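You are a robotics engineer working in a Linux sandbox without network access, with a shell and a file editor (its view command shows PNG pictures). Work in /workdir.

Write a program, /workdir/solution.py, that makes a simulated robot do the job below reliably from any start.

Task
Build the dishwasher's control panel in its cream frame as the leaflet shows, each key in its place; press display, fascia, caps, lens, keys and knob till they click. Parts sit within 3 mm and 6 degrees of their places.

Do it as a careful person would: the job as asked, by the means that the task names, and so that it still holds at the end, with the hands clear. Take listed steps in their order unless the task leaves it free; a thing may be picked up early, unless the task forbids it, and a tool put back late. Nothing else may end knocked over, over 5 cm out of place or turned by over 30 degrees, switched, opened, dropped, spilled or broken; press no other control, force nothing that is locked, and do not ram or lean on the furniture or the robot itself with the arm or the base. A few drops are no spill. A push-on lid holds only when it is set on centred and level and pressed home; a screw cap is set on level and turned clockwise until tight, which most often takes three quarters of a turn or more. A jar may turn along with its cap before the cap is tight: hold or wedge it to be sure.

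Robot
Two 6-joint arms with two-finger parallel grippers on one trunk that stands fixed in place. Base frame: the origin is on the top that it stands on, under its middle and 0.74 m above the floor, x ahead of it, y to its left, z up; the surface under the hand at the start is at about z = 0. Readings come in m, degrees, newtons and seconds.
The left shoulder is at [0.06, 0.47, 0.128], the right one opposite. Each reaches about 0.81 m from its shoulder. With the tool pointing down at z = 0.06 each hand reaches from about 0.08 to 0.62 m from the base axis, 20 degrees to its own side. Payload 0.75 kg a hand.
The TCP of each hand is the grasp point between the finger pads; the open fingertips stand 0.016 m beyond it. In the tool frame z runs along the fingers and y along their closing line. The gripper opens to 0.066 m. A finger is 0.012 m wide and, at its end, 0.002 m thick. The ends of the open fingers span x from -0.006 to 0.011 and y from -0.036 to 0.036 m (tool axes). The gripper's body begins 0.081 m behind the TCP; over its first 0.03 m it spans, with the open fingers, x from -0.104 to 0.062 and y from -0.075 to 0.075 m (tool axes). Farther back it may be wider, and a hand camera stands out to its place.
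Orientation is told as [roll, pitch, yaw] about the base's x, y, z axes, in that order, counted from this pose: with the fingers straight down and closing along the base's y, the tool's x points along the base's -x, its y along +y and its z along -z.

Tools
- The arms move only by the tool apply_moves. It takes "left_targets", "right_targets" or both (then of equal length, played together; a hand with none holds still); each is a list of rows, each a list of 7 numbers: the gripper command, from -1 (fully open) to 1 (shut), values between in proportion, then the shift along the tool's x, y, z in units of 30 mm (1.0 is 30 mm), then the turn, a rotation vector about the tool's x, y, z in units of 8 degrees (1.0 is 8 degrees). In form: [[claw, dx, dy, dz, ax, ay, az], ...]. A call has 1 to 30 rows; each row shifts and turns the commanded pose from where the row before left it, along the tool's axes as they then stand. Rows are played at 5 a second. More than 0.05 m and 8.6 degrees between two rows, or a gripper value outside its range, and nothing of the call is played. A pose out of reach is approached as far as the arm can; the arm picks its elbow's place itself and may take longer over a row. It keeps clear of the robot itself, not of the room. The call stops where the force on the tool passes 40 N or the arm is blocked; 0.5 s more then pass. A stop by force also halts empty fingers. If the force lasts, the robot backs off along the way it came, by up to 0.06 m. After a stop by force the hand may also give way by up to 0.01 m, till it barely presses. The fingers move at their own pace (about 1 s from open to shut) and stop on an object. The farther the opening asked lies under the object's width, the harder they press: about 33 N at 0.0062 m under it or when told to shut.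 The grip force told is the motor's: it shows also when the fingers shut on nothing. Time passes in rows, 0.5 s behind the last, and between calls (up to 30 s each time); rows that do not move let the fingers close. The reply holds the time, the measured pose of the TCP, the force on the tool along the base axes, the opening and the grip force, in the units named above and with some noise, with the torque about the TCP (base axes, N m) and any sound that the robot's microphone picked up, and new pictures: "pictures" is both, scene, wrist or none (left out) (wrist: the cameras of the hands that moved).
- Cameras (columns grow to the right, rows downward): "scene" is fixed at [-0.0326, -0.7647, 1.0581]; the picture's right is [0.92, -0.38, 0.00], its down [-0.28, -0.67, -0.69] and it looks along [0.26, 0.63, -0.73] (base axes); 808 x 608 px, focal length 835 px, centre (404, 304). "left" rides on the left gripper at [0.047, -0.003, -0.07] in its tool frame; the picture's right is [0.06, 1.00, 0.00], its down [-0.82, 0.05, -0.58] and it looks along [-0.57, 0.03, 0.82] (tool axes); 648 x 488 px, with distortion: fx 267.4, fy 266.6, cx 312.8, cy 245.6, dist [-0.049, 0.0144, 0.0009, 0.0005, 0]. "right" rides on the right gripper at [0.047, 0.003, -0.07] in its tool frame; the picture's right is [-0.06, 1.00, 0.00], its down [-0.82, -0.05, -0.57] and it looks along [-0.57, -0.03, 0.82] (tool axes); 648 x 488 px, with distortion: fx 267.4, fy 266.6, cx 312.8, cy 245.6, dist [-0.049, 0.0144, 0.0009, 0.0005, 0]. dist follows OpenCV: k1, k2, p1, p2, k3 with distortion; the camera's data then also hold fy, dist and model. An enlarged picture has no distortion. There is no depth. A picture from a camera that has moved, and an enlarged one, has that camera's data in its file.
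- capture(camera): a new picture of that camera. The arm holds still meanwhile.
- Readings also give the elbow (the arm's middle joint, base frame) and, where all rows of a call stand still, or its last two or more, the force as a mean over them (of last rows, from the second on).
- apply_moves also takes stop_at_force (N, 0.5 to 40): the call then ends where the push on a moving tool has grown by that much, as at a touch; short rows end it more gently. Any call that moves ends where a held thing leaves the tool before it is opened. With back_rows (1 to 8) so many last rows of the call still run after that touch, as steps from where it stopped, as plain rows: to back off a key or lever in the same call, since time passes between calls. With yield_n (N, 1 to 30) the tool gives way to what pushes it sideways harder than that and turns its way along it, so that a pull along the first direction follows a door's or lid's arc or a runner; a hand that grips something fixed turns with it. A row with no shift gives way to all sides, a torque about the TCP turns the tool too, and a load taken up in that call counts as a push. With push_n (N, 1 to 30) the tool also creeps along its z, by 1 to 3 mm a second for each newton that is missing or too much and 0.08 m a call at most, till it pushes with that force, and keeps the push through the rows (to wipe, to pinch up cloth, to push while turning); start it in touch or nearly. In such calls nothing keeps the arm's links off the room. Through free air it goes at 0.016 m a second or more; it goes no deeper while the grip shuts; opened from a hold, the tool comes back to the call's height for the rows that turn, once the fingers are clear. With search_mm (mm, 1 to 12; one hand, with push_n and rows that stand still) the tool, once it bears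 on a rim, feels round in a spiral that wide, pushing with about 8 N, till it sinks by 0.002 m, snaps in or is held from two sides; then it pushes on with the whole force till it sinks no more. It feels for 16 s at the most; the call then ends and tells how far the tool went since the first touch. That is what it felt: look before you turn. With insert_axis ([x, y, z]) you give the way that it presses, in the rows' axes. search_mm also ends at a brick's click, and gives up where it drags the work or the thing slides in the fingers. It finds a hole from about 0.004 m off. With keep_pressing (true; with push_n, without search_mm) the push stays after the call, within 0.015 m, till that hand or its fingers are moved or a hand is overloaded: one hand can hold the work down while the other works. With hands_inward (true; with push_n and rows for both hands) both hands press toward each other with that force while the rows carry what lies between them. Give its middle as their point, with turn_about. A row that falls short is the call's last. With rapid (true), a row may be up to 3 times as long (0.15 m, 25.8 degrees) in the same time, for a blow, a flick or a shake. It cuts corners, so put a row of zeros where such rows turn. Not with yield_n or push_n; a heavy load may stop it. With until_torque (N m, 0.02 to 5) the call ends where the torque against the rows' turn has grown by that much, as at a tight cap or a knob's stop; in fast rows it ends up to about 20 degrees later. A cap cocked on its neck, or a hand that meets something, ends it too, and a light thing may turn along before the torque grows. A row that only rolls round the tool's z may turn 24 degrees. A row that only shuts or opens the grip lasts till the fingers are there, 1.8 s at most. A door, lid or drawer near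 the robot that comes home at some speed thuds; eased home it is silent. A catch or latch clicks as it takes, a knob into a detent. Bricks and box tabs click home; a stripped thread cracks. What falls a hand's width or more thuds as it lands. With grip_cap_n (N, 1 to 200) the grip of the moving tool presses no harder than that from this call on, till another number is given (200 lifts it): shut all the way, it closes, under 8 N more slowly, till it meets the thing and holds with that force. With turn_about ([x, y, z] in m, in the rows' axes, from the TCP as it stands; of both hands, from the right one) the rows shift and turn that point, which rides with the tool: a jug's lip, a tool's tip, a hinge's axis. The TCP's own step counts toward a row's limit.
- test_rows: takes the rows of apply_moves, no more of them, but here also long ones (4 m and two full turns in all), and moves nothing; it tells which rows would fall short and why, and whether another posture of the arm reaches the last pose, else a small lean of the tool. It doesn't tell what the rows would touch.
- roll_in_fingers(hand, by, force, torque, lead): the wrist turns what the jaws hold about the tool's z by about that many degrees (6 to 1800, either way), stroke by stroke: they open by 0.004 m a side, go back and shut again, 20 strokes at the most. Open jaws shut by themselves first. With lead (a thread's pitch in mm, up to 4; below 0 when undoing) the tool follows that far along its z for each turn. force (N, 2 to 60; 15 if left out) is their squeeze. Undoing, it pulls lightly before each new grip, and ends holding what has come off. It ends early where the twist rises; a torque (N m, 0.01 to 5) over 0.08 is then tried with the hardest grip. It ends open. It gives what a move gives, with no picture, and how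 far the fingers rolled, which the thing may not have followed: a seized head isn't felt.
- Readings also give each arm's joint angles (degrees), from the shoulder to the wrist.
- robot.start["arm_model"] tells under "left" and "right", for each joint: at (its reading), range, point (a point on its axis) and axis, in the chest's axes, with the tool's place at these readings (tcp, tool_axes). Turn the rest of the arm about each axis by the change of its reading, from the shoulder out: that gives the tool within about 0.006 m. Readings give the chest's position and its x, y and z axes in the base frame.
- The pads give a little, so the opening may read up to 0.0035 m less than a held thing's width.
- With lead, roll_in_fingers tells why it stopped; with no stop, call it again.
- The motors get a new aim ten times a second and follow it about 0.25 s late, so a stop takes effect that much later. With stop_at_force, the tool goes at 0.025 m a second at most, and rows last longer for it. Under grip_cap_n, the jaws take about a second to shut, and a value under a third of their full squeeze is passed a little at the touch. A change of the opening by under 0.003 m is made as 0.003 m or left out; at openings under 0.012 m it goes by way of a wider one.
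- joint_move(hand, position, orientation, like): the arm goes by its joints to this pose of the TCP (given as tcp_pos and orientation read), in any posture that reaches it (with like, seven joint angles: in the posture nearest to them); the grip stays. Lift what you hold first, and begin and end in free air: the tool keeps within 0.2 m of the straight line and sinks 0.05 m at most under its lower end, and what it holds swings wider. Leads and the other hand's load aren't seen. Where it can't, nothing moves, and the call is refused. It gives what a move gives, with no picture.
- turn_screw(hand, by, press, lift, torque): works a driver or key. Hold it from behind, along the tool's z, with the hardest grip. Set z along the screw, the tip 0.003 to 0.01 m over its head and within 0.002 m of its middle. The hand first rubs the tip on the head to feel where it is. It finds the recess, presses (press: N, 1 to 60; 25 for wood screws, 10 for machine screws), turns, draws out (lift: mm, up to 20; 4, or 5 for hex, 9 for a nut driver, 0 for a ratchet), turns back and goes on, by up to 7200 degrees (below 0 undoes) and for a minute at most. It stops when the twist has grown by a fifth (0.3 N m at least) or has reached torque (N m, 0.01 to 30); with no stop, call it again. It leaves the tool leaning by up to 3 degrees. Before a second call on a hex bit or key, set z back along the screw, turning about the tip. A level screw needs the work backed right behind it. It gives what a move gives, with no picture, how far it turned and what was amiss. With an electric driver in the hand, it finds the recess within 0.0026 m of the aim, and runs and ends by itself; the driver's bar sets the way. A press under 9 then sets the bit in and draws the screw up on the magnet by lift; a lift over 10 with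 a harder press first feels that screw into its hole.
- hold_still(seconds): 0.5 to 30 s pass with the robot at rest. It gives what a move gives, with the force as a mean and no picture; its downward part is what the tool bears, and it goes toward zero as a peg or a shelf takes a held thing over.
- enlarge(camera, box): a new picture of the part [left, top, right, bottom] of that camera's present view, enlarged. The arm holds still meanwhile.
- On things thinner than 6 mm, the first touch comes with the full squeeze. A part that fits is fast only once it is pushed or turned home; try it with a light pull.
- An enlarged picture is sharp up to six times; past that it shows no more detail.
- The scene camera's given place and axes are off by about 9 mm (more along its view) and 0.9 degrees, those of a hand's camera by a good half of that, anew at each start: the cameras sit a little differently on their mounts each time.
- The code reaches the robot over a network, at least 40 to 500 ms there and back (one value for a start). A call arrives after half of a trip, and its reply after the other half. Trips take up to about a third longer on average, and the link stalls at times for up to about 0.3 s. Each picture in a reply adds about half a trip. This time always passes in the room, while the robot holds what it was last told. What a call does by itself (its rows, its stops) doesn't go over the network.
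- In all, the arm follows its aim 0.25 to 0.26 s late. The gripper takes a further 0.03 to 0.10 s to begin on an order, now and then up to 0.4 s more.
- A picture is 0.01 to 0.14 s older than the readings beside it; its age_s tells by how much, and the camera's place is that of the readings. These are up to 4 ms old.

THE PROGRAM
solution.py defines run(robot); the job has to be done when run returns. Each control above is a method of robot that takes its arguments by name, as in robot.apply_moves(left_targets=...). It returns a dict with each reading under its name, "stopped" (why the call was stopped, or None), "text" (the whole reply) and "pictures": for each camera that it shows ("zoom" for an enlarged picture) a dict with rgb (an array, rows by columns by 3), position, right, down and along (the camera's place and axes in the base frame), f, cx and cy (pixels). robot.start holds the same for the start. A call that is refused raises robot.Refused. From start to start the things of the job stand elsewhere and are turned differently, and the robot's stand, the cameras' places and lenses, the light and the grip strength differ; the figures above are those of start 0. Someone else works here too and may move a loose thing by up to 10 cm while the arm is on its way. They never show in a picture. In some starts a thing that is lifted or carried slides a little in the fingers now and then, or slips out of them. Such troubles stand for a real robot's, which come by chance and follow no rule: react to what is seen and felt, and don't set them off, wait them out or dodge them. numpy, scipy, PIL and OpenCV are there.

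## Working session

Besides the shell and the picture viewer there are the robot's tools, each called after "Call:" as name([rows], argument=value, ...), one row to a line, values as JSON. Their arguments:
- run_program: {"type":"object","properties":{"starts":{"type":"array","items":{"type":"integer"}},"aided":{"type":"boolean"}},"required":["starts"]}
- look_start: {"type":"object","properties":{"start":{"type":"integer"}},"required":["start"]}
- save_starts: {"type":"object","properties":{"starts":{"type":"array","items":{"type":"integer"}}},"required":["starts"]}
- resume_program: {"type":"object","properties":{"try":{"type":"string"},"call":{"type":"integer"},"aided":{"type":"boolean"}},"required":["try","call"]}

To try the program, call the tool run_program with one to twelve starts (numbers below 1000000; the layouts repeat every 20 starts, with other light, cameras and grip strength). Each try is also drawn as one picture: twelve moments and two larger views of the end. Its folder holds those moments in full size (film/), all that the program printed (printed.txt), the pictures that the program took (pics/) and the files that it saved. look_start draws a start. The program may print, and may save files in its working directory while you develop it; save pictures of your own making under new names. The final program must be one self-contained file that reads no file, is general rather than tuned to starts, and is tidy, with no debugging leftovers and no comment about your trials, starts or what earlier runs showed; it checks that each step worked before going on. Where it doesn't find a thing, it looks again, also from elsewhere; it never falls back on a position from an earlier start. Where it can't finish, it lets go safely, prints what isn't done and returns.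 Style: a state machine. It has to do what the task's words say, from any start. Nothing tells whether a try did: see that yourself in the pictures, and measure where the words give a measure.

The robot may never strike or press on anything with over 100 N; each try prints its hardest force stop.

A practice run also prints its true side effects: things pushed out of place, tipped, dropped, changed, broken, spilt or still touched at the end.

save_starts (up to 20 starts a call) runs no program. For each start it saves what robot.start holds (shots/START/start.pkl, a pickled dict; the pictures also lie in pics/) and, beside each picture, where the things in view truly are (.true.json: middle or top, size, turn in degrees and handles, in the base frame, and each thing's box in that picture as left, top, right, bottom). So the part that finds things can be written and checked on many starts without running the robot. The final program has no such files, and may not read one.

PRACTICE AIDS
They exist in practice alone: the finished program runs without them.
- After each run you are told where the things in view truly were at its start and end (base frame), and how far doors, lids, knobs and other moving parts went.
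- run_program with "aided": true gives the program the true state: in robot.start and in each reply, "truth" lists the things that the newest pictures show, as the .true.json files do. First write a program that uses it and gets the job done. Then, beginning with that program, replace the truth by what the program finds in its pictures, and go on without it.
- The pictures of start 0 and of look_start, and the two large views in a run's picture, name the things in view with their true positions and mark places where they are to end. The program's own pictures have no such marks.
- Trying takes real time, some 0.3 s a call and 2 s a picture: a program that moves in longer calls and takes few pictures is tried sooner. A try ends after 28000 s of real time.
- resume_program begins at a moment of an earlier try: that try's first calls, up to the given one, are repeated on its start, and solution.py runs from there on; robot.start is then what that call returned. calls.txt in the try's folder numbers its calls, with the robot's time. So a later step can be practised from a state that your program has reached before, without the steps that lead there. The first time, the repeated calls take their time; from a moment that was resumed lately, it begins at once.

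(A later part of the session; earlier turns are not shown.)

```bash
cd /workdir && cat src/a_head.py src/c_models.py src/e_arm.py
```

```text
"""Builds the dishwasher's control panel in its frame, in the leaflet's order."""
import copy
import itertools
import math
import re
from dataclasses import dataclass

import cv2
import numpy as np
from scipy.optimize import least_squares
from scipy.spatial import cKDTree
from scipy.spatial.transform import Rotation

# ---------------------------------------------------------------- geometry
# Lengths are in millimetres, poses are 4 x 4 matrices.


def rigid(rotation=None, shift=(0, 0, 0)):
    pose = np.eye(4)
    if rotation is not None:
        pose[:3, :3] = rotation
    pose[:3, 3] = shift
    return pose


def shifted(x=0.0, y=0.0, z=0.0):
    return rigid(None, (x, y, z))


def turned(axis, degrees):
    return rigid(Rotation.from_euler(axis, degrees, degrees=True).as_matrix())


def planar(x, y, z, yaw):
    return shifted(x, y, z) @ turned('z', yaw)


def inverse(pose):
    return rigid(pose[:3, :3].T, -pose[:3, :3].T @ pose[:3, 3])


def carry(pose, points):
    return np.asarray(points, float) @ pose[:3, :3].T + pose[:3, 3]


def pose_of(twist):
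    """The pose for a shift (mm) and a rotation vector (degrees)."""
    return rigid(Rotation.from_rotvec(twist[3:], degrees=True).as_matrix(), twist[:3])


def twist_of(pose):
    return np.r_[pose[:3, 3], Rotation.from_matrix(pose[:3, :3]).as_rotvec(degrees=True)]


def ticks(span, step):
    return np.arange(-(span // step), span // step + 1) * step


def grid_of(spans, step):
    """All poses whose first twist values lie within the spans, a step apart; the middle one is nil."""
    axes = [ticks(span, size) for span, size in zip(spans, np.broadcast_to(step, len(spans)))]
    twists = np.stack(np.meshgrid(*axes, *[0] * (6 - len(spans)), indexing='ij'), -1).reshape(-1, 6)
    poses = np.tile(np.eye(4), (len(twists), 1, 1))
    poses[:, :3, :3] = Rotation.from_rotvec(twists[:, 3:], degrees=True).as_matrix()
    poses[:, :3, 3] = twists[:, :3]
    return poses


def yaw_of(pose):
    return math.degrees(math.atan2(pose[1, 0] - pose[0, 1], pose[0, 0] + pose[1, 1]))


def tilt_of(pose):
    return math.degrees(math.acos(np.clip(pose[2, 2], -1, 1)))


def at_height(pose, height):
    return shifted(z=height - pose[2, 3]) @ pose


def levelled(pose):
    return planar(*pose[:3, 3], yaw_of(pose))


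def apart(first, second):
    """How far two poses are from each other, seen from above."""
    return float(np.linalg.norm((first - second)[:2, 3]))


def wrap(angle, period=360.0):
    return (angle + period / 2) % period - period / 2


def unit(vectors):
    vectors = np.asarray(vectors, float)
    return vectors / np.maximum(np.linalg.norm(vectors, axis=-1, keepdims=True), 1e-12)



# ---------------------------------------------------------------- the kit's parts
# Each part's origin is the middle of its foot; x runs along the panel, toward the knob.

KEY_PLACES = (-119, -88, -62, -36, 70)
KEY_ROW = -9
PINS = ((-129, -17), (58, -17))
SHAFT = 110
FASCIA_TOP = 15.7


def frame_shape():
    shape = Shape(2.0)
    shape.solid(0, 0, 320, 58, 0, 3)
    for i in (-1, 1):
        for x, half in ((160, 29), (157.1, 26), (143.5, 26), (137.7, 26)):
            shape.line((i * x, -half, 22), (i * x, half, 22))
        shape.solid(i * 158.55, 0, 2.9, 58, 0, 22)
        shape.solid(i * 140.6, 0, 5.8, 52, 0, 22)
        for rib in (35, 115):
            shape.solid(i * rib, 0, 4, 52, 0, 8)
            for side in (-2, 2):
                shape.line((i * rib + side, -26, 8), (i * rib + side, 26, 8))
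        for j in (-1, 1):
            shape.solid(i * 89.15, j * 27.55, 141.7, 2.9, 0, 22)
            for a, b, y in ((18.3, 160, 29), (18.3, 137.7, 26.1), (143.5, 157.1, 26.1)):
                shape.line((i * a, j * y, 22), (i * b, j * y, 22))
            for y in (29, 26.1):
                shape.line((i * 18.3, j * y, 3), (i * 18.3, j * y, 22))
            shape.line((i * 18.3, j * 29, 22), (i * 18.3, j * 26.1, 22))
        shape.line((-18.3, i * 29, 3), (18.3, i * 29, 3))
        shape.line((-125, i * 29, 0), (125, i * 29, 0))
    return shape


def board_shape():
    shape, top = Shape(), 1.5
    shape.block(0, 0, 270, 46, 0, top)
    for x, y in PINS:
        shape.circle(x, y, 2.5, top)
    for x, y, length, width in ((-75, 13, 97.1, 10.1), (18, 2, 57.1, 23.1)):
        shape.rectangle(x, y, length, width, top + 4)
        shape.rectangle(x, y, length + 4, width + 4, top + 4)
        for i in (-1, 1):
            shape.solid(x + i * (length / 2 + 1), y, 2, width + 4, top, top + 4)
            shape.solid(x, y + i * (width / 2 + 1), length + 4, 2, top, top + 4)
    pieces = [(x, KEY_ROW, 8, 8, 4.3) for x in KEY_PLACES] + [(SHAFT, 0, 13.7, 13.7, 7.5)]
    for x, y, length, width, height in pieces:
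        shape.rectangle(x, y, length, width, top + height)
        shape.solid(x, y, length, width, top, top + height)
    posts = [(x, KEY_ROW, 1.8, 10) for x in KEY_PLACES] + [(SHAFT, 0, 3, 38.5), (88, 12, 4, 9), (90, -13, 3, 7)]
    for x, y, radius, height in posts:
        shape.drum(x, y, radius, top, top + height)
    return shape


def fascia_shape():
    """The plate is solid but for the window, through which the display shows."""
    shape, top = Shape(), FASCIA_TOP
    shape.block(0, 0, 279, 58, top - 7, top)
    shape.boxes.clear()
    for low, length, width in ((top - 9, 56, 22), (top - 7, 67, 31)):
        high = top - 7 if low < top - 7 else top
        for a, b in ((-139.5, 18 - length / 2), (18 + length / 2, 139.5)):
            shape.solid((a + b) / 2, 0, b - a, 58, low, high)
        for a, b in ((-29, 2 - width / 2), (2 + width / 2, 29)):
            shape.solid(0, (a + b) / 2, 279, b - a, low, high)
        shape.rectangle(18, 2, length, width, high)
    for x in KEY_PLACES:
        shape.rectangle(x, KEY_ROW, 21, 15, top)
    for x in (-115, -88.4, -61.6, -35):
        shape.circle(x, 13, 1.95, top + 0.4)
    shape.circle(SHAFT, 0, 15.8, top + 4.5)
    shape.circle(SHAFT, 0, 4.85, top + 4.5)
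    shape.drum(SHAFT, 0, 15.8, top, top + 4.5)
    return shape


def block_shape(length, width, bottom, top, rounding=0.0):
    shape = Shape(1.0)
    shape.block(0, 0, length, width, bottom, top, rounding)
    return shape


def guide_shape():
    """Only its short ends tell where it lies lengthwise, so they get nearly as many points as its sides."""
    shape = Shape(2.0, fewest=24)
    shape.block(0, 0, 96, 9, 0, 8)
    for x in (-40, -13.3, 13.3, 40):
        shape.drum(x, 0, 2.5, 8, 12)
    return shape


def key_shape():
    shape = block_shape(20, 14, 5, 14, 1.8)
    shape.block(0, 0, 20, 14, 1, 7, 0.01)
    shape.solid(0, 0, 20, 10.4, 1, 12.2)
    shape.solid(0, 0, 16.4, 14, 1, 12.2)
    return shape


def cap_shape():
    """Polished: its sides mirror the mat, and a gleam runs along each upper edge."""
    shape = block_shape(19.8, 57.5, 7.5, 17, 2.2)
    for i in (-1, 1):
        shape.line((i * 9.69, -26.5, 15.73), (i * 9.69, 26.5, 15.73), faces=[(i, 0, 0)] * 2)
    return shape


def ring_shape():
    shape = Shape(1.0)
    shape.circle(0, 0, 22.7, 6.2)
    shape.circle(0, 0, 16.3, 6.2)
    return shape


def knob_shape():
    shape = Shape(1.0)
    shape.circle(0, 0, 15.9, 18)
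    shape.circle(0, 0, 17.3, 16.4, side=1)
    shape.circle(0, 0, 18, 0, side=1)
    shape.drum(0, 0, 15.8, 0, 18)
    shape.drum(0, 0, 17.2, 0, 16.3)
    return shape


@dataclass(frozen=True, eq=False)
class Kind:
    name: str
    shape: Shape
    face: tuple             # length, width and height of what shows from above
    colour: str
    tips: float = 0.0       # the fingertips' height over its foot when it is held
    entry: float = 0.0      # how far over its seat it meets the rim of its hole
    period: float = 180.0   # the turn after which it is the same again; 0 if it is round
    rest: float = 0.0       # its foot's height over the mat where it is laid out
    bore: float = 0.0       # the width of the hole in its face
    press: float = 0.0      # a first force to press it home with; 0 if it does not click
    spots: tuple = ((0, 0),)    # where on its face to press or feel it
    brim: float = 0.0       # how much sooner than at its entry it may graze a neighbour
    tint: str = ''          # its colour over the dark panel, if that shows through it
    halo: float = 1.0       # the share of its surroundings that may have its colour; more is a bit of the panel

    def corners(self, pose, margin=0.0):
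        length, width, height = self.face
        signs = np.array(list(itertools.product((-1, 1), (-1, 1), (0, 1))))
        return carry(pose, signs * (length / 2 + margin, width / 2 + margin, height))

    def depths(self, x, y):
        """How far inside its face points lie."""
        length, width, _ = self.face
        if self.period:
            return np.minimum(length / 2 - np.abs(x), width / 2 - np.abs(y))
        radius = np.hypot(x, y)
        return np.minimum(width / 2 - radius, radius - self.bore / 2 if self.bore else np.inf)


FRAME = Kind('frame', frame_shape(), (320, 58, 22), 'light')
BOARD = Kind('circuit board', board_shape(), (270, 46, 1.5), 'green', -3.0, 6.0, period=360, rest=8,
             spots=((-103.5, KEY_ROW), (18, 2)))
GUIDE = Kind('light guide', guide_shape(), (96, 9, 8), 'light', 3.5, 4.0, spots=((-26.7, 0), (26.7, 0)))
DISPLAY = Kind('display', block_shape(56, 22, 1.0, 11.2), (56, 22, 11.2), 'dim', 5.5, 4.0, press=16)
FASCIA = Kind('fascia', fascia_shape(), (279, 58, FASCIA_TOP), 'grey', 8.0, 6.0, period=360, press=24,
              spots=((-25, 4),))
CAP = Kind('end cap', cap_shape(), (20, 58, 17), 'grey', 9.5, 7.0, press=16, brim=2.7, halo=0.45)
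LENS = Kind('lens', block_shape(66, 30, 0, 9), (66, 30, 9), 'amber', 4.5, 7.0, press=16, tint='red')
POWER_KEY, OPTION_KEY, START_KEY = (
    Kind(name, key_shape(), (20, 14, 14), colour, 8.0, 7.0, press=12, halo=0.25)
    for name, colour in (('power key', 'red'), ('option key', 'light'), ('start key', 'green')))
RING = Kind('dial ring', ring_shape(), (46, 46, 6.4), 'grey', 1.5, 4.5, period=0, bore=33,
            spots=((0, 19.5), (-17, -10), (17, -10)))
KNOB = Kind('knob', knob_shape(), (36, 36, 18), 'grey', 8.0, 8.0, period=0, press=14)


def finger_corners(opening, side):
    """A finger's outline in the hand's camera, from the middle of the tips, far edge first."""
    y = opening / 2 - 0.1
    corners = [(-16, y + 3.06, -30), (-5.1, y, 0), (5.1, y, 0), (5.1, y + 1.2, 0), (9.4, y + 12.1, -23)]
    return np.array(corners) * (1, side, 1)


def finger_shape(opening):
    shape = Shape(1.0)
    for side in (-1, 1):
        corners = finger_corners(opening, side)
        for k in (0, 1, 3):
            shape.line(corners[k], corners[k + 1])
    return shape


def finger_shadow(opening, side):
    """A polygon that covers a whole finger as the hand's camera sees it."""
    corners = finger_corners(opening, side)
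    root, out = corners[1] + 3 * (corners[0] - corners[1]), (0, 300 * side, 0)
    return np.vstack([root, corners[1:], corners[-1] + out, root + out])


# ---------------------------------------------------------------- an arm

TIPS = shifted(3.6, 0, 16.0)    # the middle of the fingertips, from the TCP
WIDE_OPEN = 66.0
MAT_HEIGHT = 22.0
TRAVEL = MAT_HEIGHT + 72        # the height at which empty fingertips clear everything
ROW_UNITS = np.array([30, 30, 30, 8, 8, 8])
STIFFNESS = np.array([80, 270, 250, 55, 90, 30])    # of the joints, in N m a radian


class Trouble(Exception):
    """Something has not worked; the remedy is the state to go on with."""

    def __init__(self, reason, remedy='recover'):
        super().__init__(reason)
        self.remedy = remedy


def hand(x, y, z, heading, lean=0.0):
    """Fingertips that point down, leaning toward the heading; the camera is behind them."""
    return planar(x, y, z, heading) @ turned('y', -lean) @ DOWN


def claw_for(opening):
    return float(np.clip(1 - 2 * opening / WIDE_OPEN, -1, 1))


class Arm:
    """An arm with its camera. Its poses are those of the fingertips, with the readings' errors taken out."""

    def __init__(self, robot, side):
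        self.robot, self.side = robot, side
        start = robot.start
        chest = rigid(np.array(start['chest axes']).T, 1000 * np.array(start['chest position']))
        self.chain = Chain(start['arm_model'][side], chest)
        self.angles = self.chain.home
        self._read(start)
        self.aim = self.told        # the commanded pose, less the arm's droop
        self.claw = -1.0
        self.friction = np.array([0.08, 0.62, 0.3, 0.08, 0.06, 0.05])    # how far each joint trails its aim
        self.heading = np.zeros(6)  # which way each joint went last
        self.clicked = False
        data = start['pictures'][side]
        self.lens = data['f'], np.array([data['cx'], data['cy']]), np.array(data['rgb'].shape[1::-1])
        self.shoulder = self.chain.points[1]
        self.told_mount = inverse(self.told) @ Picture(start['pictures'][side]).pose
        self.set_errors(np.zeros(15))

    def set_errors(self, errors):
        """Takes the errors of the arm's foot (4 values), its joints (5) and the camera's mount (6)."""
        self.errors = errors
        self.foot = planar(*errors[:4])
        self.offsets = np.r_[0, errors[4:9]]
        self.mount = inverse(TIPS) @ self.told_mount @ pose_of(errors[9:])

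    def pose_at(self, angles):
        return self.foot @ self.chain.pose(angles + self.offsets) @ TIPS

    @property
    def pose(self):
        return self.pose_at(self.angles)

    def angles_for(self, pose, near=None):
        """The joint readings that put the fingertips at a pose; None where it is out of reach."""
        goal = inverse(self.foot) @ pose @ inverse(TIPS)
        if near is None:
            near = self.chain.home.copy()
            home, slopes = self.chain.pose_and_slopes(near)
            near[5] += yaw_of(inverse(home) @ goal) * (slopes[3:, 5] @ home[:3, 2])
        angles = self.chain.solve(goal, near)
        if angles is None:
            return None
        angles = angles - self.offsets
        angles[5] = wrap(angles[5])
        low, high = self.chain.limits.T
        return angles if ((angles > low + 2) & (angles < high - 2)).all() else None

    def reaches(self, pose, bend=40):
        """Whether a pose can be had with the elbow still well bent."""
        angles = self.angles_for(pose)
        return angles is not None and angles[2] > bend

    def drawn_in(self, pose):
        """A pose to look from, moved toward the shoulder till it is within reach."""
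        for _ in range(40):
            if self.reaches(pose):
                break
            pose = shifted(*10 * unit((self.shoulder - pose[:3, 3])[:2])) @ pose
        return pose

    # ---- calls

    def _read(self, reply):
        turn = Rotation.from_euler('xyz', reply[self.side + '_orientation'], degrees=True).as_matrix()
        self.told = rigid(turn, 1000 * np.array(reply[self.side + '_tcp_pos'])) @ DOWN
        listed = np.array(reply[self.side + '_joint angles'])[JOINTS]
        angles = self.chain.solve(self.told, listed)
        self.angles = listed if angles is None else angles
        self.opening = 1000 * reply[self.side + '_opening']
        self.force = np.array(reply[self.side + '_force'])
        self.stopped = reply['stopped']

    def _call(self, control, **arguments):
        try:
            reply = getattr(self.robot, control)(**arguments)
        except self.robot.Refused as refusal:
            self.aim = self.told
            raise Trouble(f'a call was refused ({refusal})') from None
        self.clicked |= bool(re.search('heard:.*(snap|click)', reply['text']))
        return reply

    def play(self, aims):
        """Commands the TCP through poses; tells whether it was stopped on the way."""
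        rows = []
        for aim in aims:
            twist = twist_of(inverse(self.aim) @ aim)
            count = int(max(np.linalg.norm(twist[:3]) / 49, np.linalg.norm(twist[3:]) / 8.5)) + 1
            part = pose_of(twist / count)
            for step in [part] * (count - 1) + [inverse(np.linalg.matrix_power(part, count - 1)) @ pose_of(twist)]:
                rows.append([self.claw] + (twist_of(step) / ROW_UNITS).tolist())
            self.aim = aim
        for first in range(0, len(rows), 30):
            self._read(self._call('apply_moves', **{self.side + '_targets': rows[first:first + 30]}))
            if self.stopped:
                self.aim = self.told
                return True
        return False

    # ---- moves

    def _way(self, start, angles, goal, pace):
        """Joint angles along a straight way."""
        end = self.angles_for(goal)
        if end is None:
            raise Trouble(f'the {self.side} hand cannot reach {np.round(goal[:3, 3])}')
        shift = goal[:3, 3] - start[:3, 3]
        swing = np.linalg.norm(self.chain.pose_and_slopes(angles)[1][3:] @ (end - angles))
        count = int(max(np.linalg.norm(shift) / pace, swing / 7.5)) + 1
        way = []
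        for share in np.arange(1, count) / count:
            near = angles + share * (end - angles)
            between = self.angles_for(rigid(self.pose_at(near)[:3, :3], start[:3, 3] + share * shift), near)
            way.append(near if between is None else between)
        return way + [end]

    def _led(self, way):
        """Aims that lead each joint along a way by its friction, and leave them slack at the end."""
        aims, self.heading = [], np.zeros(6)
        for before, angles in zip(way, way[1:] + way[-1:]):
            self.heading = np.where(np.abs(angles - before) > 0.03, np.sign(angles - before), self.heading)
            aims.append(angles + self.heading * self.friction)
        return aims + way[-1:]

    def _bend(self, angles):
        """How far each joint's aim must lie beyond it for the fingertips to push down with a newton."""
        pose, slopes = self.chain.pose_and_slopes(angles)
        rise = slopes[2] + np.cross(np.radians(slopes[3:].T), (pose @ TIPS - pose)[:3, 3])[:, 2]
        return -np.degrees(np.degrees(rise) / 1000 / STIFFNESS)

    def move(self, *goals, pace=40.0, touching=False):
        """Goes straight from pose to pose. In free air, it then notes how far the arm droops."""
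        start, way = self.pose, [self.angles]
        for goal in goals:
            way += self._way(start, way[-1], goal, pace)
            way.append(way[-1])
            start = goal
        if self.play([self.chain.pose(angles) for angles in self._led(way)]):
            raise Trouble(self.stopped.split(';')[0])
        if touching:
            return
        x, y, z = (self.told - self.aim)[:3, 3]
        if math.hypot(x, y, max(z, 0)) > 22:
            self.play([self.told])
            raise Trouble('something is in the way of the hand')
        self.aim = self.told

    def travel(self, goal, opening=WIDE_OPEN):
        """Takes the empty hand to a pose by a way that clears everything; the fingers move only up there."""
        for margin in 10, 16, 16:
            if self.pose[2, 3] < TRAVEL - margin:
                self.move(self.drawn_in(at_height(self.pose, TRAVEL)))
        self.claw = claw_for(opening)
        above = [self.drawn_in(at_height(goal, TRAVEL))] if goal[2, 3] < TRAVEL - 3 else []
        self.move(*above, goal)

    def look_from(self, pose):
        self.travel(self.drawn_in(pose))
        return self.capture()

    def park(self):
        x, y, _ = self.shoulder
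        self.travel(hand(x + 240, y, 200, 0))

    def settle(self, goal, across=0.6, turn=0.3, height=1.5, tries=6):
        """Repeats a small move in free air till the readings are close; learns the friction meanwhile."""
        borne, angles, short = self.force[2], self.angles_for(goal), 0
        for _ in range(tries):
            miss = twist_of(inverse(rigid(None, goal[:3, 3])) @ self.pose @ inverse(rigid(goal[:3, :3])))
            close = np.hypot(*miss[:2]) < across and abs(miss[2]) < height and abs(miss[5]) < turn
            if close or self.force[2] > borne + 8 or short > 12:
                break
            before = self.heading
            self.move(goal)
            short += (self.pose - goal)[2, 3]
            overshoot = (self.angles - angles) * self.heading * (before * self.heading < 0)
            self.friction = np.maximum(self.friction - np.clip(0.05 * overshoot, -0.02, 0.02), 0)

    def push(self, pose, forces):
        """Bears straight down at a pose with one force after the other; tells whether it was stopped."""
        angles = self.angles_for(pose, self.angles)
        if angles is None:
            raise Trouble(f'the {self.side} hand cannot reach the place to press')
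        return self.play([self.chain.pose(angles + force * self._bend(angles)) for force in forces])

    def rub(self, pose, radius, force):
        """Bears down lightly and circles round a pose, wider and then narrower again."""
        turns = np.linspace(0, 1, 25)[1:]
        circle = radius * np.minimum(2.5 * turns, 1) * np.minimum(6 - 6 * turns, 1) * np.exp(6j * np.pi * turns)
        way = [self.angles_for(shifted(c.real, c.imag) @ pose, self.angles) for c in circle]
        way = [self.angles] + [angles for angles in way if angles is not None]
        if self.play([self.chain.pose(angles + force * self._bend(self.angles)) for angles in self._led(way)]):
            raise Trouble(self.stopped.split(';')[0])

    def grip(self, opening):
        """Stops pushing on anything, and sets the fingers."""
        if np.abs(self.told - self.aim).max() > 0.5:
            self.play([self.told])
        self.claw = claw_for(opening)
        self.play([self.aim] * 2)

    def release(self):
        """Lets go of whatever the fingers may have shut on."""
        if self.claw == 1 and self.opening > 2:
            self.grip(self.opening + 5)

    # ---- pictures

    def placed(self, data):
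        picture = Picture(data)
        picture.pose = self.pose @ self.mount
        view = inverse(self.mount)
        for side in (-1, 1):
            picture.blank(clip_ahead(carry(view, finger_shadow(self.opening, side))))
        return picture

    def capture(self):
        return self.placed(self._call('capture', camera=self.side)['pictures'][self.side])

    def enlarge(self, points):
        """An enlarged picture of the region round some points."""
        focal, centre, size = self.lens
        ahead = carry(inverse(self.pose @ self.mount), points)
        pixels = centre + focal * ahead[:, :2] / np.maximum(ahead[:, 2:], 10)
        low, high = np.clip([pixels.min(0), pixels.max(0)], 0, size)
        half = size / 2 * np.clip(((high - low) / size).max(), 0.25, 1)
        middle = np.clip((low + high) / 2, half, size - half)
        box = np.r_[middle - half, middle + half].astype(int).tolist()
        return self.placed(self._call('enlarge', camera=self.side, box=box)['pictures']['zoom'])


def clip_ahead(polygon, near=5.0):
    """The part of a polygon that lies in front of the camera."""
    kept = []
    for a, b in zip(np.roll(polygon, 1, 0), polygon):
        if (a[2] > near) != (b[2] > near):
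            kept.append(a + (b - a) * (near - a[2]) / (b[2] - a[2]))
        if b[2] > near:
            kept.append(b)
    return np.array(kept)
```

```bash
cd /workdir && cat src/b_vision.py src/h_bench.py; cat lv.py; cat t40.py
```

```text
# ---------------------------------------------------------------- edge models


class Shape:
    """A rigid thing as points along its edges, and the solids that may hide them."""

    def __init__(self, spacing=1.5, fewest=1):
        self.spacing, self.fewest = spacing, fewest
        self.rows = np.zeros((0, 14))   # point, tangent, rounding, two face normals, edge number
        self.boxes, self.drums = [], []

    def _add(self, points, tangents, rounding=0.0, faces=((0, 0, 0), (0, 0, 0))):
        count = len(points)
        number = self.rows[-1, 13] + 1 if len(self.rows) else 0
        columns = [points, tangents, [rounding], faces[0], faces[1], [number]]
        rows = np.hstack([np.broadcast_to(c, (count, np.shape(c)[-1])) for c in columns])
        self.rows = np.vstack([self.rows, rows])

    def line(self, a, b, rounding=0.0, faces=((0, 0, 0), (0, 0, 0))):
        a, b = np.array(a, float), np.array(b, float)
        length = np.linalg.norm(b - a)
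        count = max(self.fewest, int(length / self.spacing - 0.637))
        steps = (np.arange(count) + 1.0) / (count + 1)
        self._add(a + steps[:, None] * (b - a), (b - a) / length, rounding, faces)

    def rectangle(self, x, y, length, width, z):
        corners = [(x + i * length / 2, y + j * width / 2, z)
                   for i, j in ((-1, -1), (1, -1), (1, 1), (-1, 1))]
        for k in range(4):
            self.line(corners[k - 1], corners[k])

    def circle(self, x, y, radius, z, side=0):
        """A level circle; with a side of 1 or -1 it shows only where its outer or inner wall does."""
        count = max(8, int(2 * math.pi * radius / self.spacing + 0.137))
        angle = np.arange(count) * 2 * math.pi / count
        outward = np.c_[np.cos(angle), np.sin(angle), np.zeros(count)]
        self._add((x, y, z) + radius * outward, np.cross((0, 0, 1), outward), 0.0, [side * outward] * 2)

    def solid(self, x, y, length, width, bottom, top):
        self.boxes.append([[x - length / 2, y - width / 2, bottom], [x + length / 2, y + width / 2, top]])

    def drum(self, x, y, radius, bottom, top):
        self.drums.append([x, y, radius, bottom, top])

    def block(self, x, y, length, width, bottom, top, rounding=0.0):
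        """A box with its twelve edges; rounded edges count only where they form the outline."""
        middle = np.array([x, y, (bottom + top) / 2])
        half = np.array([length, width, top - bottom]) / 2 - rounding
        self.boxes.append([middle - half - 0.6 * rounding, middle + half + 0.6 * rounding])
        axes = np.eye(3)
        for k in range(3):
            for i, j in ((-1, -1), (1, -1), (1, 1), (-1, 1)):
                faces = (i * axes[k - 1], j * axes[k - 2])
                centre = middle + (faces[0] + faces[1]) * half
                self.line(centre - axes[k] * half, centre + axes[k] * half, rounding, faces)

    def include(self, other, pose=np.eye(4), edges=True):
        """Takes in another shape that lies square to this one."""
        if edges:
            rows = other.rows.copy()
            rows[:, :3] = carry(pose, rows[:, :3])
            for k in (3, 7, 10):
                rows[:, k:k + 3] = rows[:, k:k + 3] @ pose[:3, :3].T
            rows[:, 13] += self.rows[-1, 13] + 1 if len(self.rows) else 0
            self.rows = np.vstack([self.rows, rows])
        self.boxes += [np.sort(carry(pose, box), axis=0) for box in other.boxes]
        for x, y, radius, bottom, top in other.drums:
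            foot = carry(pose, (x, y, bottom))
            self.drum(foot[0], foot[1], radius, foot[2], foot[2] + top - bottom)
        return self

    def hides(self, points, eye, margin=-0.06):
        """Which points a solid, grown by the margin, hides from the eye."""
        ray = eye - points
        ray[np.abs(ray) < 1e-9] = 1e-9
        hidden = np.zeros(len(points), bool)
        if self.boxes:
            boxes = np.array(self.boxes)
            low = (boxes[None, :, 0] - margin - points[:, None]) / ray[:, None]
            high = (boxes[None, :, 1] + margin - points[:, None]) / ray[:, None]
            enter = np.maximum(np.minimum(low, high).max(2), 0)
            leave = np.minimum(np.maximum(low, high).min(2), 1)
            hidden |= (enter < leave).any(1)
        for x, y, radius, bottom, top in self.drums:
            span = np.sort((np.array([bottom - margin, top + margin]) - points[:, 2:]) / ray[:, 2:], 1)
            enter, leave = np.maximum(span[:, 0], 0), np.minimum(span[:, 1], 1)
            offset = points[:, :2] - (x, y)
            nearest = -(offset * ray[:, :2]).sum(1) / (ray[:, :2] ** 2).sum(1)
            nearest = np.clip(nearest, enter, leave)
            gap = np.linalg.norm(offset + nearest[:, None] * ray[:, :2], axis=1)
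            hidden |= (enter < leave) & (gap < radius + margin)
        return hidden

    def outline(self, eye):
        """All edge points as the eye would see them, and which of them it does see."""
        points, tangents, rounding = self.rows[:, :3], self.rows[:, 3:6], self.rows[:, 6]
        first, second = self.rows[:, 7:10], self.rows[:, 10:13]
        ray = eye - points
        outward = unit(np.cross(tangents, ray))
        outward *= np.sign((outward * (first + second)).sum(1))[:, None]
        points = points + rounding[:, None] * outward
        facing = np.array([(ray * first).sum(1), (ray * second).sum(1)])
        seen = np.where(rounding == 0, facing.max(0) >= 0, facing.prod(0) < 0)
        return points, seen & ~self.hides(points, eye)


# ---------------------------------------------------------------- pictures


class Picture:
    """One picture as an ideal pinhole view, with the camera's pose as the robot reads it."""

    def __init__(self, data):
        axes = np.array([data['right'], data['down'], data['along']], float).T
        self.pose = rigid(Rotation.from_matrix(axes).as_matrix(), 1000 * np.array(data['position']))
        self.focal = float(data['f'])
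        self.centre = np.array([data['cx'], data['cy']], float) - 0.5
        rgb = np.ascontiguousarray(data['rgb'])
        if 'dist' in data:
            lens = np.array([[self.focal, 0, self.centre[0]], [0, data['fy'], self.centre[1]], [0, 0, 1]])
            ideal = lens.copy()
            ideal[1, 1] = self.focal
            rgb = cv2.undistort(rgb, lens, np.array(data['dist'], float), None, ideal)
        self.rgb = cv2.GaussianBlur(rgb.astype(np.float32), (0, 0), 0.6)
        self.size = np.array(rgb.shape[1::-1])
        self.free = np.ones(rgb.shape[:2], np.uint8)    # 0 where the fingers are in the way

    def duplicate(self):
        other = copy.copy(self)
        other.free = self.free.copy()
        return other

    def blank(self, outline):
        """Marks a polygon, given in the camera's axes, as being in the way."""
        corners = np.round(self.project(outline)).astype(np.int32)
        cv2.fillPoly(self.free, [corners], 0)
        cv2.polylines(self.free, [corners], True, 0, 5 + int(self.focal / 90))

    def grain(self, blur):
        """The direction of the edges, as doubled angles that count by their clearness, and where it is known."""
        across, down = (cv2.Sobel(self.rgb, cv2.CV_32F, *order) / 8 for order in ((1, 0), (0, 1)))
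        terms = [(across * across).sum(2), (down * down).sum(2), (across * down).sum(2)]
        xx, yy, xy = np.array(terms) / (terms[0] + terms[1] + 16)
        return cv2.GaussianBlur(np.dstack([xx - yy, 2 * xy, np.ones_like(xx)]) * self.free[..., None], (0, 0), blur)

    def reaches(self, doubt):
        """Shrinking search widths (pixels) for edges that may be some millimetres off at the fingertips."""
        return [max(3, round(share * doubt * self.focal / 100)) for share in (1, 0.5, 0.25, 0.12)]

    def project(self, points):
        """Pixels of points that are given in the camera's axes."""
        return self.centre + self.focal * points[..., :2] / np.maximum(points[..., 2:], 1.0)

    def shows(self, pixels, border=4):
        inside = ((pixels >= border) & (pixels <= self.size - 1 - border)).all(-1)
        index = np.clip(np.round(pixels), 0, self.size - 1).astype(int)
        return inside & (self.free[index[..., 1], index[..., 0]] > 0)

    def colours(self, pixels):
        pixels = np.asarray(pixels, np.float32)
        return cv2.remap(self.rgb, pixels, None, cv2.INTER_LINEAR, borderMode=cv2.BORDER_REPLICATE)

    def contrast(self, pixels, normals, reach):
        """The colour gradient across each edge point, from -reach to reach pixels."""
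        across = np.arange(-reach - 2, reach + 3)[None, :, None] * normals[:, None]
        along = normals[:, None, ::-1] * (1, -1)
        profile = sum(self.colours(pixels[:, None] + across + k * along) for k in (-3, -1.5, 0, 1.5, 3)) / 5
        return np.linalg.norm(profile[:, 2:] - profile[:, :-2], axis=2) / 2


class Trace:
    """The visible edge points of a shape in one picture, and the picture's edges near them."""

    def __init__(self, picture, shape, pose, reach, blockers=()):
        self.picture = picture
        view = inverse(picture.pose) @ pose
        eye = inverse(view)[:3, 3]
        points, seen = shape.outline(eye)
        ahead = carry(view, points)
        pixels = picture.project(ahead)
        seen &= (ahead[:, 2] > 20) & picture.shows(pixels)
        for other, other_pose in blockers:
            into = inverse(other_pose) @ pose
            seen[seen] = ~other.hides(carry(into, points[seen]), carry(into, eye), 0.7)
        along = picture.project(carry(view, points + 0.1 * shape.rows[:, 3:6])) - pixels
        seen &= np.linalg.norm(along, axis=1) > 0.025 * picture.focal / np.maximum(ahead[:, 2], 1)
        normals = unit(along)[:, ::-1] * (1, -1)
        index = np.flatnonzero(seen)
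        index = index[~self._crowded(pixels[index], normals[index], shape.rows[index, 13])]
        self.points, self.edges = points[index], shape.rows[index, 13]
        self.pixels, self.normals = pixels[index], normals[index]
        self.offsets = self.strengths = np.zeros((len(index), 1))
        if len(index):
            self._search(reach)

    @staticmethod
    def _crowded(pixels, normals, edges):
        """Points whose edge runs too close to another one to be told from it."""
        crowded = np.zeros(len(pixels), bool)
        if len(pixels) > 1:
            a, b = cKDTree(pixels).query_pairs(7.0, output_type='ndarray').T
            parallel = np.abs((normals[a] * normals[b]).sum(1)) > 0.9
            close = np.abs(((pixels[a] - pixels[b]) * normals[a]).sum(1)) < 2.2
            clash = parallel & close & (edges[a] != edges[b])
            crowded[a[clash]] = crowded[b[clash]] = True
        return crowded

    def _search(self, reach):
        gradient = self.picture.contrast(self.pixels, self.normals, reach)
        left, middle, right = gradient[:, :-2], gradient[:, 1:-1], gradient[:, 2:]
        peak = (middle >= left) & (middle > right) & (middle > 1.5)
        self.strengths = np.where(peak, middle, 0)
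        bend = np.minimum(left - 2 * middle + right, -1e-6)
        self.offsets = np.arange(-reach, reach + 1) + np.clip(0.5 * (left - right) / bend, -0.5, 0.5)

    def misses(self, pose, spread):
        """Each point's distance (pixels) from its likeliest picture edge, its weight and its slopes."""
        view = inverse(self.picture.pose) @ pose
        ahead = carry(view, self.points)
        moved = ((self.picture.project(ahead) - self.pixels) * self.normals).sum(1)
        gaps = moved[:, None] - self.offsets
        merit = np.sqrt(self.strengths) * np.exp(-0.5 * np.minimum((gaps / (1.5 * spread)) ** 2, 50))
        rows, best = np.arange(len(gaps)), merit.argmax(1)
        miss, strength = gaps[rows, best], self.strengths[rows, best]
        weight = np.minimum(strength / 6, 1) * np.maximum(1 - (miss / (3 * spread)) ** 2, 0) ** 2
        push = np.c_[self.normals, -(self.normals * ahead[:, :2]).sum(1) / ahead[:, 2]]
        push = (push * self.picture.focal / ahead[:, 2:]) @ view[:3, :3]
        return miss, weight, np.c_[push, np.radians(np.cross(self.points, push))]

    def evidence(self, pose, spread):
        """The normal equations for the pose, allowing that each edge as a whole is a little off."""
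        miss, weight, slopes = self.misses(pose, spread)
        terms, weight = np.c_[slopes, miss], weight / max(spread, 1.5) ** 2
        on_edge = (self.edges == np.unique(self.edges)[:, None]) * weight
        sums, totals = on_edge @ terms, on_edge.sum(1)
        bias = 0.25 ** 2 + 0.08 ** 2 * (on_edge @ np.square(slopes[:, :3]).sum(1)) / np.maximum(totals, 1e-9)
        return (terms.T * weight) @ terms - (sums.T / (1 / bias + totals)) @ sums

    def hits(self, pose):
        """How clearly, from 0 to 1, each point lies on an edge of the picture."""
        tolerance = max(1.0, self.picture.focal / 500)
        miss, weight, _ = self.misses(pose, 0.6 * tolerance)
        return weight * (weight > 0.1) * (np.abs(miss) < tolerance)


def edge_merits(picture, grain, shape, poses):
    """How well a shape's edges lie on the picture's, for many poses that look much like the middle one."""
    trace = Trace(picture, shape, poses[len(poses) // 2], 1)
    if not len(trace.points):
        return np.zeros(len(poses))
    step = max(1, round(len(trace.points) / (60 if len(poses) > 10000 else 200)))
    points, (nx, ny) = trace.points[::step].astype(np.float32), trace.normals[::step].T
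    merits = []
    for views in np.array_split((inverse(picture.pose) @ poses).astype(np.float32), len(poses) // 2000 + 1):
        ahead = points @ views[:, :3, :3].transpose(0, 2, 1) + views[:, None, :3, 3]
        met = cv2.remap(grain, picture.project(ahead).astype(np.float32), None, cv2.INTER_NEAREST)
        known = np.maximum(met[..., 2].sum(1), max(0.7 * len(points), 30))
        merits.append((met[..., 0] @ (nx * nx - ny * ny) + met[..., 1] @ (2 * nx * ny)) / known)
    return np.concatenate(merits)


def likely_poses(pictures, shape, groups, blur=0.004, allowed=True):
    """The best allowed pose out of each group of poses, the likeliest first; the blur is an angle."""
    grains = [picture.grain(blur * picture.focal) for picture in pictures]
    found = []
    for poses in groups:
        merits = allowed * sum(edge_merits(picture, grain, shape, poses) for picture, grain in zip(pictures, grains))
        found.append((merits.max(), poses[merits.argmax()].copy()))
    return [pose for _, pose in sorted(found, key=lambda pair: -pair[0])]


class Fit:
    """Lays a shape's edges on those of the pictures, held near a guess by its uncertainty."""

    def __init__(self, pictures, shape, guess, doubt, reaches=(8, 4, 3), blockers=(), start=None):
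        self.pose = guess if start is None else start
        prior = np.diag(1 / np.square(doubt)) if np.ndim(doubt) == 1 else np.linalg.inv(doubt)
        for reach in reaches:
            traces = [Trace(picture, shape, self.pose, reach, blockers) for picture in pictures]
            for spread in np.maximum(reach * np.array([0.5, 0.35, 0.25, 0.18]), 0.6):
                terms = sum(trace.evidence(self.pose, spread) for trace in traces)
                information = terms[:6, :6] + prior
                pull = terms[:6, 6] + prior @ twist_of(inverse(guess) @ self.pose)
                self.pose = self.pose @ pose_of(-np.linalg.solve(information, pull))
        self.covariance = np.linalg.inv(information)
        self.change = twist_of(inverse(guess) @ self.pose)
        self.strain = math.sqrt(self.change @ prior @ self.change)
        hits = np.concatenate([trace.hits(self.pose) for trace in traces])
        self.count, self.share = len(hits), np.count_nonzero(hits) / max(len(hits), 1)
        self.merit = (self.share + hits.sum() / max(len(hits), 1)) / 2


def best_fit(picture, shape, groups, doubt, blockers=()):
    """The best of the fits that begin at the likeliest poses."""
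    starts = likely_poses([picture], shape, groups)[:3]
    fits = [Fit([picture], shape, start, doubt, picture.reaches(2), blockers) for start in starts]
    return max(fits, key=lambda fit: fit.merit)


# ---------------------------------------------------------------- the work place

FRAME_DOUBT = np.diag(np.square([2, 2, 1.5, 0.5, 0.5, 0.5]))


class Bench:
    """What is known of the frame, of what is built in it, and of the mat around it."""

    def __init__(self, site):
        self.site = site            # where the frame was first seen, with y away from the robot
        self.frame = site           # its pose, as last seen by the working arm
        self.doubt = FRAME_DOUBT
        self.built = Shape().include(FRAME.shape)
        self.lookouts = []          # pictures of the mat, the newest last
        self.ruled_out = []         # places where the wanted part turned out not to be

    def side_of(self, arm):
        """-1 or 1: at which end of the frame an arm stands."""
        return np.sign(carry(inverse(self.site), arm.shoulder)[0])

    # ---- the panel

    def see_frame(self, picture, blockers=()):
        """Sees anew where the frame is; tells whether the picture shows that."""
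        doubt = self.doubt + np.diag(np.square([0.5, 0.5, 0.5, 0.15, 0.15, 0.15]))
        fit = Fit([picture], self.built, self.frame, doubt, picture.reaches(2.5), blockers)
        if fit.share < 0.65 and fit.count > 100:
            groups = [self.frame @ turned('z', yaw) @ grid_of((24, 24), 1) for yaw in ticks(5, 0.5)]
            fit = best_fit(picture, self.built, groups, FRAME_DOUBT, blockers)
        seen = fit.share > 0.65 and fit.count > 100
        if seen:
            self.frame, self.doubt = fit.pose, fit.covariance
        return seen

    def in_frame(self, points):
        return (np.abs(carry(inverse(self.frame), points)[..., :2]) < (178, 36)).all(-1)

    def has_room(self, points):
        """To which points things can come down without meeting the panel or the mat."""
        points = carry(inverse(self.frame), points)
        return (points[:, 2] > -1) & ~self.built.hides(points, np.array([0, 0, 1e5]), 0.7)

    def top_along(self, kind, start, goal):
        """The height of the highest thing that a part may meet between two places."""
        tops = np.vstack([self.built.rows[:, :3]] + [(x, y, top) for x, y, _, _, top in self.built.drums])
        tops = carry(self.frame, tops)
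        height = MAT_HEIGHT + 20
        for share in np.linspace(0, 1, 40):
            local = carry(inverse(rigid(goal[:3, :3], (start + share * (goal - start))[:3, 3])), tops)
            near = (np.abs(local[:, :2]) < np.array(kind.face[:2]) / 2 + (20, 25)).all(1)
            height = tops[near, 2].max(initial=height)
        return height

    # ---- the mat

    def spot(self, kind, seat):
        """Where the lookouts show a part of a kind, of several the nearest to a seat; None if nowhere."""
        seen = [(merit - apart(pose, seat) / 3000, pose)
                for picture in self.lookouts for merit, pose in sightings(picture, kind, self.in_frame)
                if merit > 0.55 and all(apart(pose, place) > 14 for place in self.ruled_out)]
        return max(seen, key=lambda pair: pair[0])[1] if seen else None

    def forget(self, kind, pose):
        """Paints a part that has been taken away out of the lookouts."""
        corners = kind.corners(pose, 5)
        corners = np.vstack([corners, corners + (0, 0, 40 * (kind is BOARD))])
        for picture in self.lookouts:
            ahead = carry(inverse(picture.pose), corners)
            if ahead[:, 2].min() > 20:
                outline = cv2.convexHull(picture.project(ahead).astype(np.int32))
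                cv2.fillConvexPoly(picture.rgb, outline, mat_colour(picture).tolist())

    def free_places(self, kind, wanted):
        """Places where the mat is bare enough for a part and the fingers, the nearest to a wanted one first."""
        places = wanted @ grid_of((240, 120), 15)
        patch = flat_grid(kind.face[0] / 2 + 10, kind.face[1] / 2 + 18, 4).reshape(-1, 3)
        points = np.array([carry(place, patch) for place in places])
        bare = np.zeros(points.shape[:2], bool)
        for picture in self.lookouts:
            classes, shown = colours_at(picture, points)
            bare[shown] = classes['blue'][shown]
        return sorted(places[bare.mean(1) > 0.98], key=lambda place: apart(place, wanted))

    # ---- a part that has gone astray

    def may_lie(self, pictures, kind, middles, holes):
        """At which points the middle of a part can be."""
        feet = middles - (0, 0, kind.face[2] / 2 - 4)
        in_hole = cKDTree(np.array(holes)[:, :2, 3]).query(feet[:, :2])[0] < 10
        possible = self.has_room(feet) | in_hole
        if max(kind.face) < 40:     # a small part rests on what is right under it, and shows by its colour
            possible &= ~self.has_room(feet - (0, 0, 12)) | in_hole
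            for picture in pictures:
                tops = np.resize(feet + (0, 0, kind.face[2] - 4), (len(feet) // 100 + 1, 100, 3))
                classes, shown = colours_at(picture, tops)
                possible &= (classes[kind.colour] | ~shown).ravel()[:len(feet)]
        return possible

    def hunt(self, pictures, kind, around, holes):
        """Finds a part that lies anyhow near a place: on the mat, on the panel or in one of its holes."""
        pictures = [picture.duplicate() for picture in pictures]
        for picture in pictures:
            for pixel in Trace(picture, self.built, self.frame, 1).pixels:
                cv2.circle(picture.free, np.round(pixel).astype(int).tolist(), round(picture.focal / 250), 0, -1)
        length, _, height = kind.face
        step = min(12, 340 / length)
        yaws = ticks(min(89, 15 * step), step) if kind.period else [0]
        rise = (self.top_along(kind, around, around) - MAT_HEIGHT) / 2
        middles = shifted(*around[:2, 3], MAT_HEIGHT + rise + height / 2) @ grid_of((60, 60, rise + 2), (2, 2, 4))
        allowed, blockers = self.may_lie(pictures, kind, middles[:, :3, 3], holes), [(self.built, self.frame)]

        def convincing(fit):
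            inside, outside = colour_shares(pictures[0], kind, fit.pose)
            return (fit.share > 0.75 and fit.count > 40 and inside > 0.3 and outside <= kind.halo
                    and self.may_lie(pictures, kind, carry(fit.pose, [(0, 0, height / 2)]), holes)[0])

        for tilts in [np.eye(4)], [turned(axis, angle) for axis in 'xy' for angle in (-24, 24)]:
            groups = (middles @ (turned('z', yaw_of(around) + yaw) @ tilt @ shifted(z=-height / 2))
                      for yaw in yaws for tilt in tilts)
            fits = [Fit(pictures, kind.shape, start, (3, 3, 4, 10, 10, 5), pictures[0].reaches(2), blockers)
                    for start in likely_poses(pictures, kind.shape, groups, 0.005, allowed)[:10]]
            fits = list(filter(convincing, fits))
            if fits:
                return max(fits, key=lambda fit: fit.merit * min(fit.count / 60, 1)).pose
        return None
# lv.py RUN_startS from_regex to_regex [p]  compact log
import sys,re
on=False; grp=[]; out=[]
def flush():
    if grp:
        sh=lambda l:float(re.search(r'share=([\d.]+)',l).group(1))
        out.append(grp[0]); b=max(grp,key=sh)
        if sh(b)>sh(grp[0])+0.02: out.append(b.replace('fit part','  best  '))
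        grp.clear()
last=None
for l in open('runs/%s/log.txt'%sys.argv[1].replace('_','_start')):
    if re.search(sys.argv[2],l): on=True
    elif on and re.search(sys.argv[3],l): break
    if not on: continue
    l=re.sub(r' +',' ',re.sub(r'^\[(\d+) \d+s\]',r'\1',l.rstrip())).replace('[ ','[').replace(' ]',']')
    if 'fit part' in l: grp.append(l); continue
    flush()
    if 'colour' in l or ('play' in l and len(sys.argv)<5) or ('fit built' in l and float(re.search(r'share=([\d.]+)',l).group(1))>0.75): continue
    if 'TRUE' in l:
        if l.split('TRUE')[1]==last: continue
        last=l.split('TRUE')[1]
    out.append(l)
flush(); print('\n'.join(re.sub(r'(\d\.\d)\d',r'\1',o) if 'share' not in o else o for o in out))
# per kind: TRUE-EST bias before insertion, rubs needed, end heights
import glob,re,collections,sys
import numpy as np
np.set_printoptions(precision=2,suppress=True,linewidth=200)
D=collections.defaultdict(list); I=collections.defaultdict(list); FE=collections.defaultdict(list)
num=lambda s:np.array(s.split(),float)
for f in sorted(sum((glob.glob(f'runs/{a}_*/log.txt') for a in sys.argv[1:]),[])):
    st=None; ins=None
    for l in open(f):
        m=re.match(r'\[\d+ \d+s\] ([A-Z_]+) (.*) (left|right)$',l)
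        if m and m.group(1)!='PRINT':
            if ins is not None: I[st[1]].append((ins,m.group(1),f[5:17].replace('start',''))); ins=None
            st=m.group(1),(m.group(2).split() or [''])[-1] if 'cap' not in l else m.group(2),m.group(3)
            if st[0]=='INSERT': ins=[]
        m=re.search(r'TRUE (\S+) (\S+) foot (\S+) top (\S+)',l)
        if m: T=np.array(m.groups(),float)
        m=re.search(r'EST \[(.*?)\]',l)
        if m and st[0]=='ALIGN': D[st[1],st[2]].append(np.r_[T[:3]-num(m.group(1))[:3]])
        m=re.search(r'play (\d+) +\[(.*?)\]',l)
        if m and ins is not None and int(m.group(1))>2: ins.append((int(m.group(1)),num(m.group(2))[:3]))
        m=re.search(r'FELT (\S+)',l)
        if m and st[0]=='FEEL': FE[st[1]].append(float(m.group(1)))
for k,v in sorted(D.items()): v=np.array(v); print(k,len(v),'bias',np.median(v,0)[:2],v.mean(0)[:2],'sd',v.std(0)[:2])
for k,v in I.items():
    rubs=collections.Counter(('fail' if e=='RECOVER' else sum(n==26 for n,_ in p)) for p,e,_ in v)
    ok=[p[-2][1][2] for p,e,_ in v if e=='CHECK' and len(p)>1]
    first=np.array([p[0][1] for p,e,_ in v if p])
    print(k,dict(rubs),'end height',np.percentile(ok,[0,10,50,90,100]),'first xy',first[:,:2].mean(0),first[:,:2].std(0))
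for k,v in FE.items(): print('felt',k,len(v),np.percentile(v,[0,10,50,90,100]))
```

```bash
cd /workdir && for s in 212 213 214 215 216 217 218 219 220 221 222 223; do echo "== $s"; cat runs/028_start$s/printed.txt | grep -v '^\[' | head -12; done; python3 t40.py 027 028
```

```text
== 212
circuit board: it may have slid in the fingers
circuit board: stopped in row 7 (left hand): the held thing left the t
circuit board: it does not seem to sit in its place
The panel is built.
== 213
light guide: it did not go in
light guide: it did not go in
light guide: it is not down in its place
light guide: it is not down in its place
right end cap: the part is not where it was seen
The panel is built.
== 214
The panel is built.
== 215
circuit board: the right camera cannot make out the frame and the fing
dial ring: it may have slid in the fingers
dial ring: it may have slid in the fingers
dial ring: it may have slid in the fingers
dial ring: it does not seem to sit in its place
The panel is built.
== 216
circuit board: stopped in row 5 (left hand): the held thing left the t
light guide: it may have slid in the fingers
fascia: it may have slid in the fingers
dial ring: it may have slid in the fingers
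dial ring: it may have slid in the fingers
dial ring: it may have slid in the fingers
dial ring: it did not go in
The panel is built.
== 217
fascia: the frame cannot be made out
The panel is built.
== 218
light guide: it may have slid in the fingers
knob: it did not go in
The panel is built.
== 219
fascia: it may have slid in the fingers
Half key: something is in the way of the fingers
dial ring: it does not seem to sit in its place
The panel is built.
== 220
dial ring: it may have slid in the fingers
dial ring: it may have slid in the fingers
dial ring: it may have slid in the fingers
The panel is built.
== 221
The panel is built.
== 222
The panel is built.
== 223
left end cap: the part is not where it was seen
right end cap: the part is not where it was seen
knob: it did not go in
The panel is built.
('board', 'left') 31 bias [-0.14 -0.17] [-0.08 -0.14] sd [0.4  0.29]
('display', 'left') 32 bias [-0.3  -0.11] [-0.19 -0.06] sd [0.61 0.37]
('fascia', 'right') 34 bias [ 0.07 -0.06] [ 0.14 -0.14] sd [0.63 0.56]
('guide', 'left') 37 bias [0.02 0.04] [-0.03 -0.05] sd [0.54 0.44]
('key', 'left') 58 bias [-0.28  0.03] [-1.59 -0.02] sd [5.75 0.49]
('key', 'right') 102 bias [-0.12  0.17] [-4.18  0.17] sd [9.73 0.74]
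('knob', 'right') 36 bias [0.94 0.16] [0.89 0.14] sd [0.86 0.52]
('left end cap', 'left') 32 bias [ 0.52 -0.17] [ 0.52 -0.1 ] sd [0.49 0.73]
('lens', 'left') 32 bias [-0.22 -0.06] [-0.17 -0.07] sd [0.37 0.45]
('lens', 'right') 2 bias [-0.4   0.03] [-0.4   0.03] sd [0.12 0.1 ]
('right end cap', 'right') 32 bias [-0.81  0.2 ] [-0.74  0.11] sd [0.42 0.47]
('ring', 'left') 2 bias [0.75 0.1 ] [0.75 0.1 ] sd [0.06 0.22]
('ring', 'right') 37 bias [-0.01  0.12] [-0.04  0.18] sd [0.76 0.45]
board {0: 15} end height [-0.04  0.12  0.52  2.57  2.96] first xy [-0.26 -0.08] [0.69 0.64]
guide {0: 12, 1: 4, 'fail': 2} end height [0.59 0.64 1.3  1.85 1.95] first xy [0.27 0.22] [1.12 0.7 ]
display {0: 13, 1: 3} end height [1.32 1.37 1.54 2.01 2.56] first xy [-0.11  0.08] [0.69 0.79]
fascia {1: 4, 0: 12} end height [0.72 1.02 1.58 3.1  3.36] first xy [-0.07  0.31] [0.77 0.58]
left end cap {1: 5, 2: 4, 0: 7} end height [1.42 1.51 1.97 2.46 2.64] first xy [0.9  0.74] [1.18 0.67]
right end cap {0: 5, 1: 9, 2: 2} end height [1.28 1.57 1.86 2.34 2.38] first xy [-1.27  0.66] [1.24 0.52]
lens {0: 16, 1: 1} end height [1.82 2.03 2.92 3.85 4.44] first xy [0.32 0.16] [0.85 0.5 ]
key {0: 67, 1: 13} end height [0.53 1.3  1.77 3.11 4.06] first xy [0.09 0.18] [0.68 0.45]
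ring {0: 5, 2: 3, 1: 9, 'fail': 1} end height [-0.59 -0.26  0.24  1.63  2.03] first xy [-0.04  0.26] [0.95 0.47]
knob {0: 13, 2: 2, 'fail': 2, 1: 1} end height [0.29 0.47 1.18 2.15 3.43] first xy [-0.92  0.33] [0.87 0.73]
felt board 32 [0.4  0.7  0.85 1.19 1.3 ]
felt guide 46 [-0.2   0.15  0.8   2.45  3.2 ]
felt ring 48 [-1.3  -0.8  -0.5   0.03  0.8 ]
```

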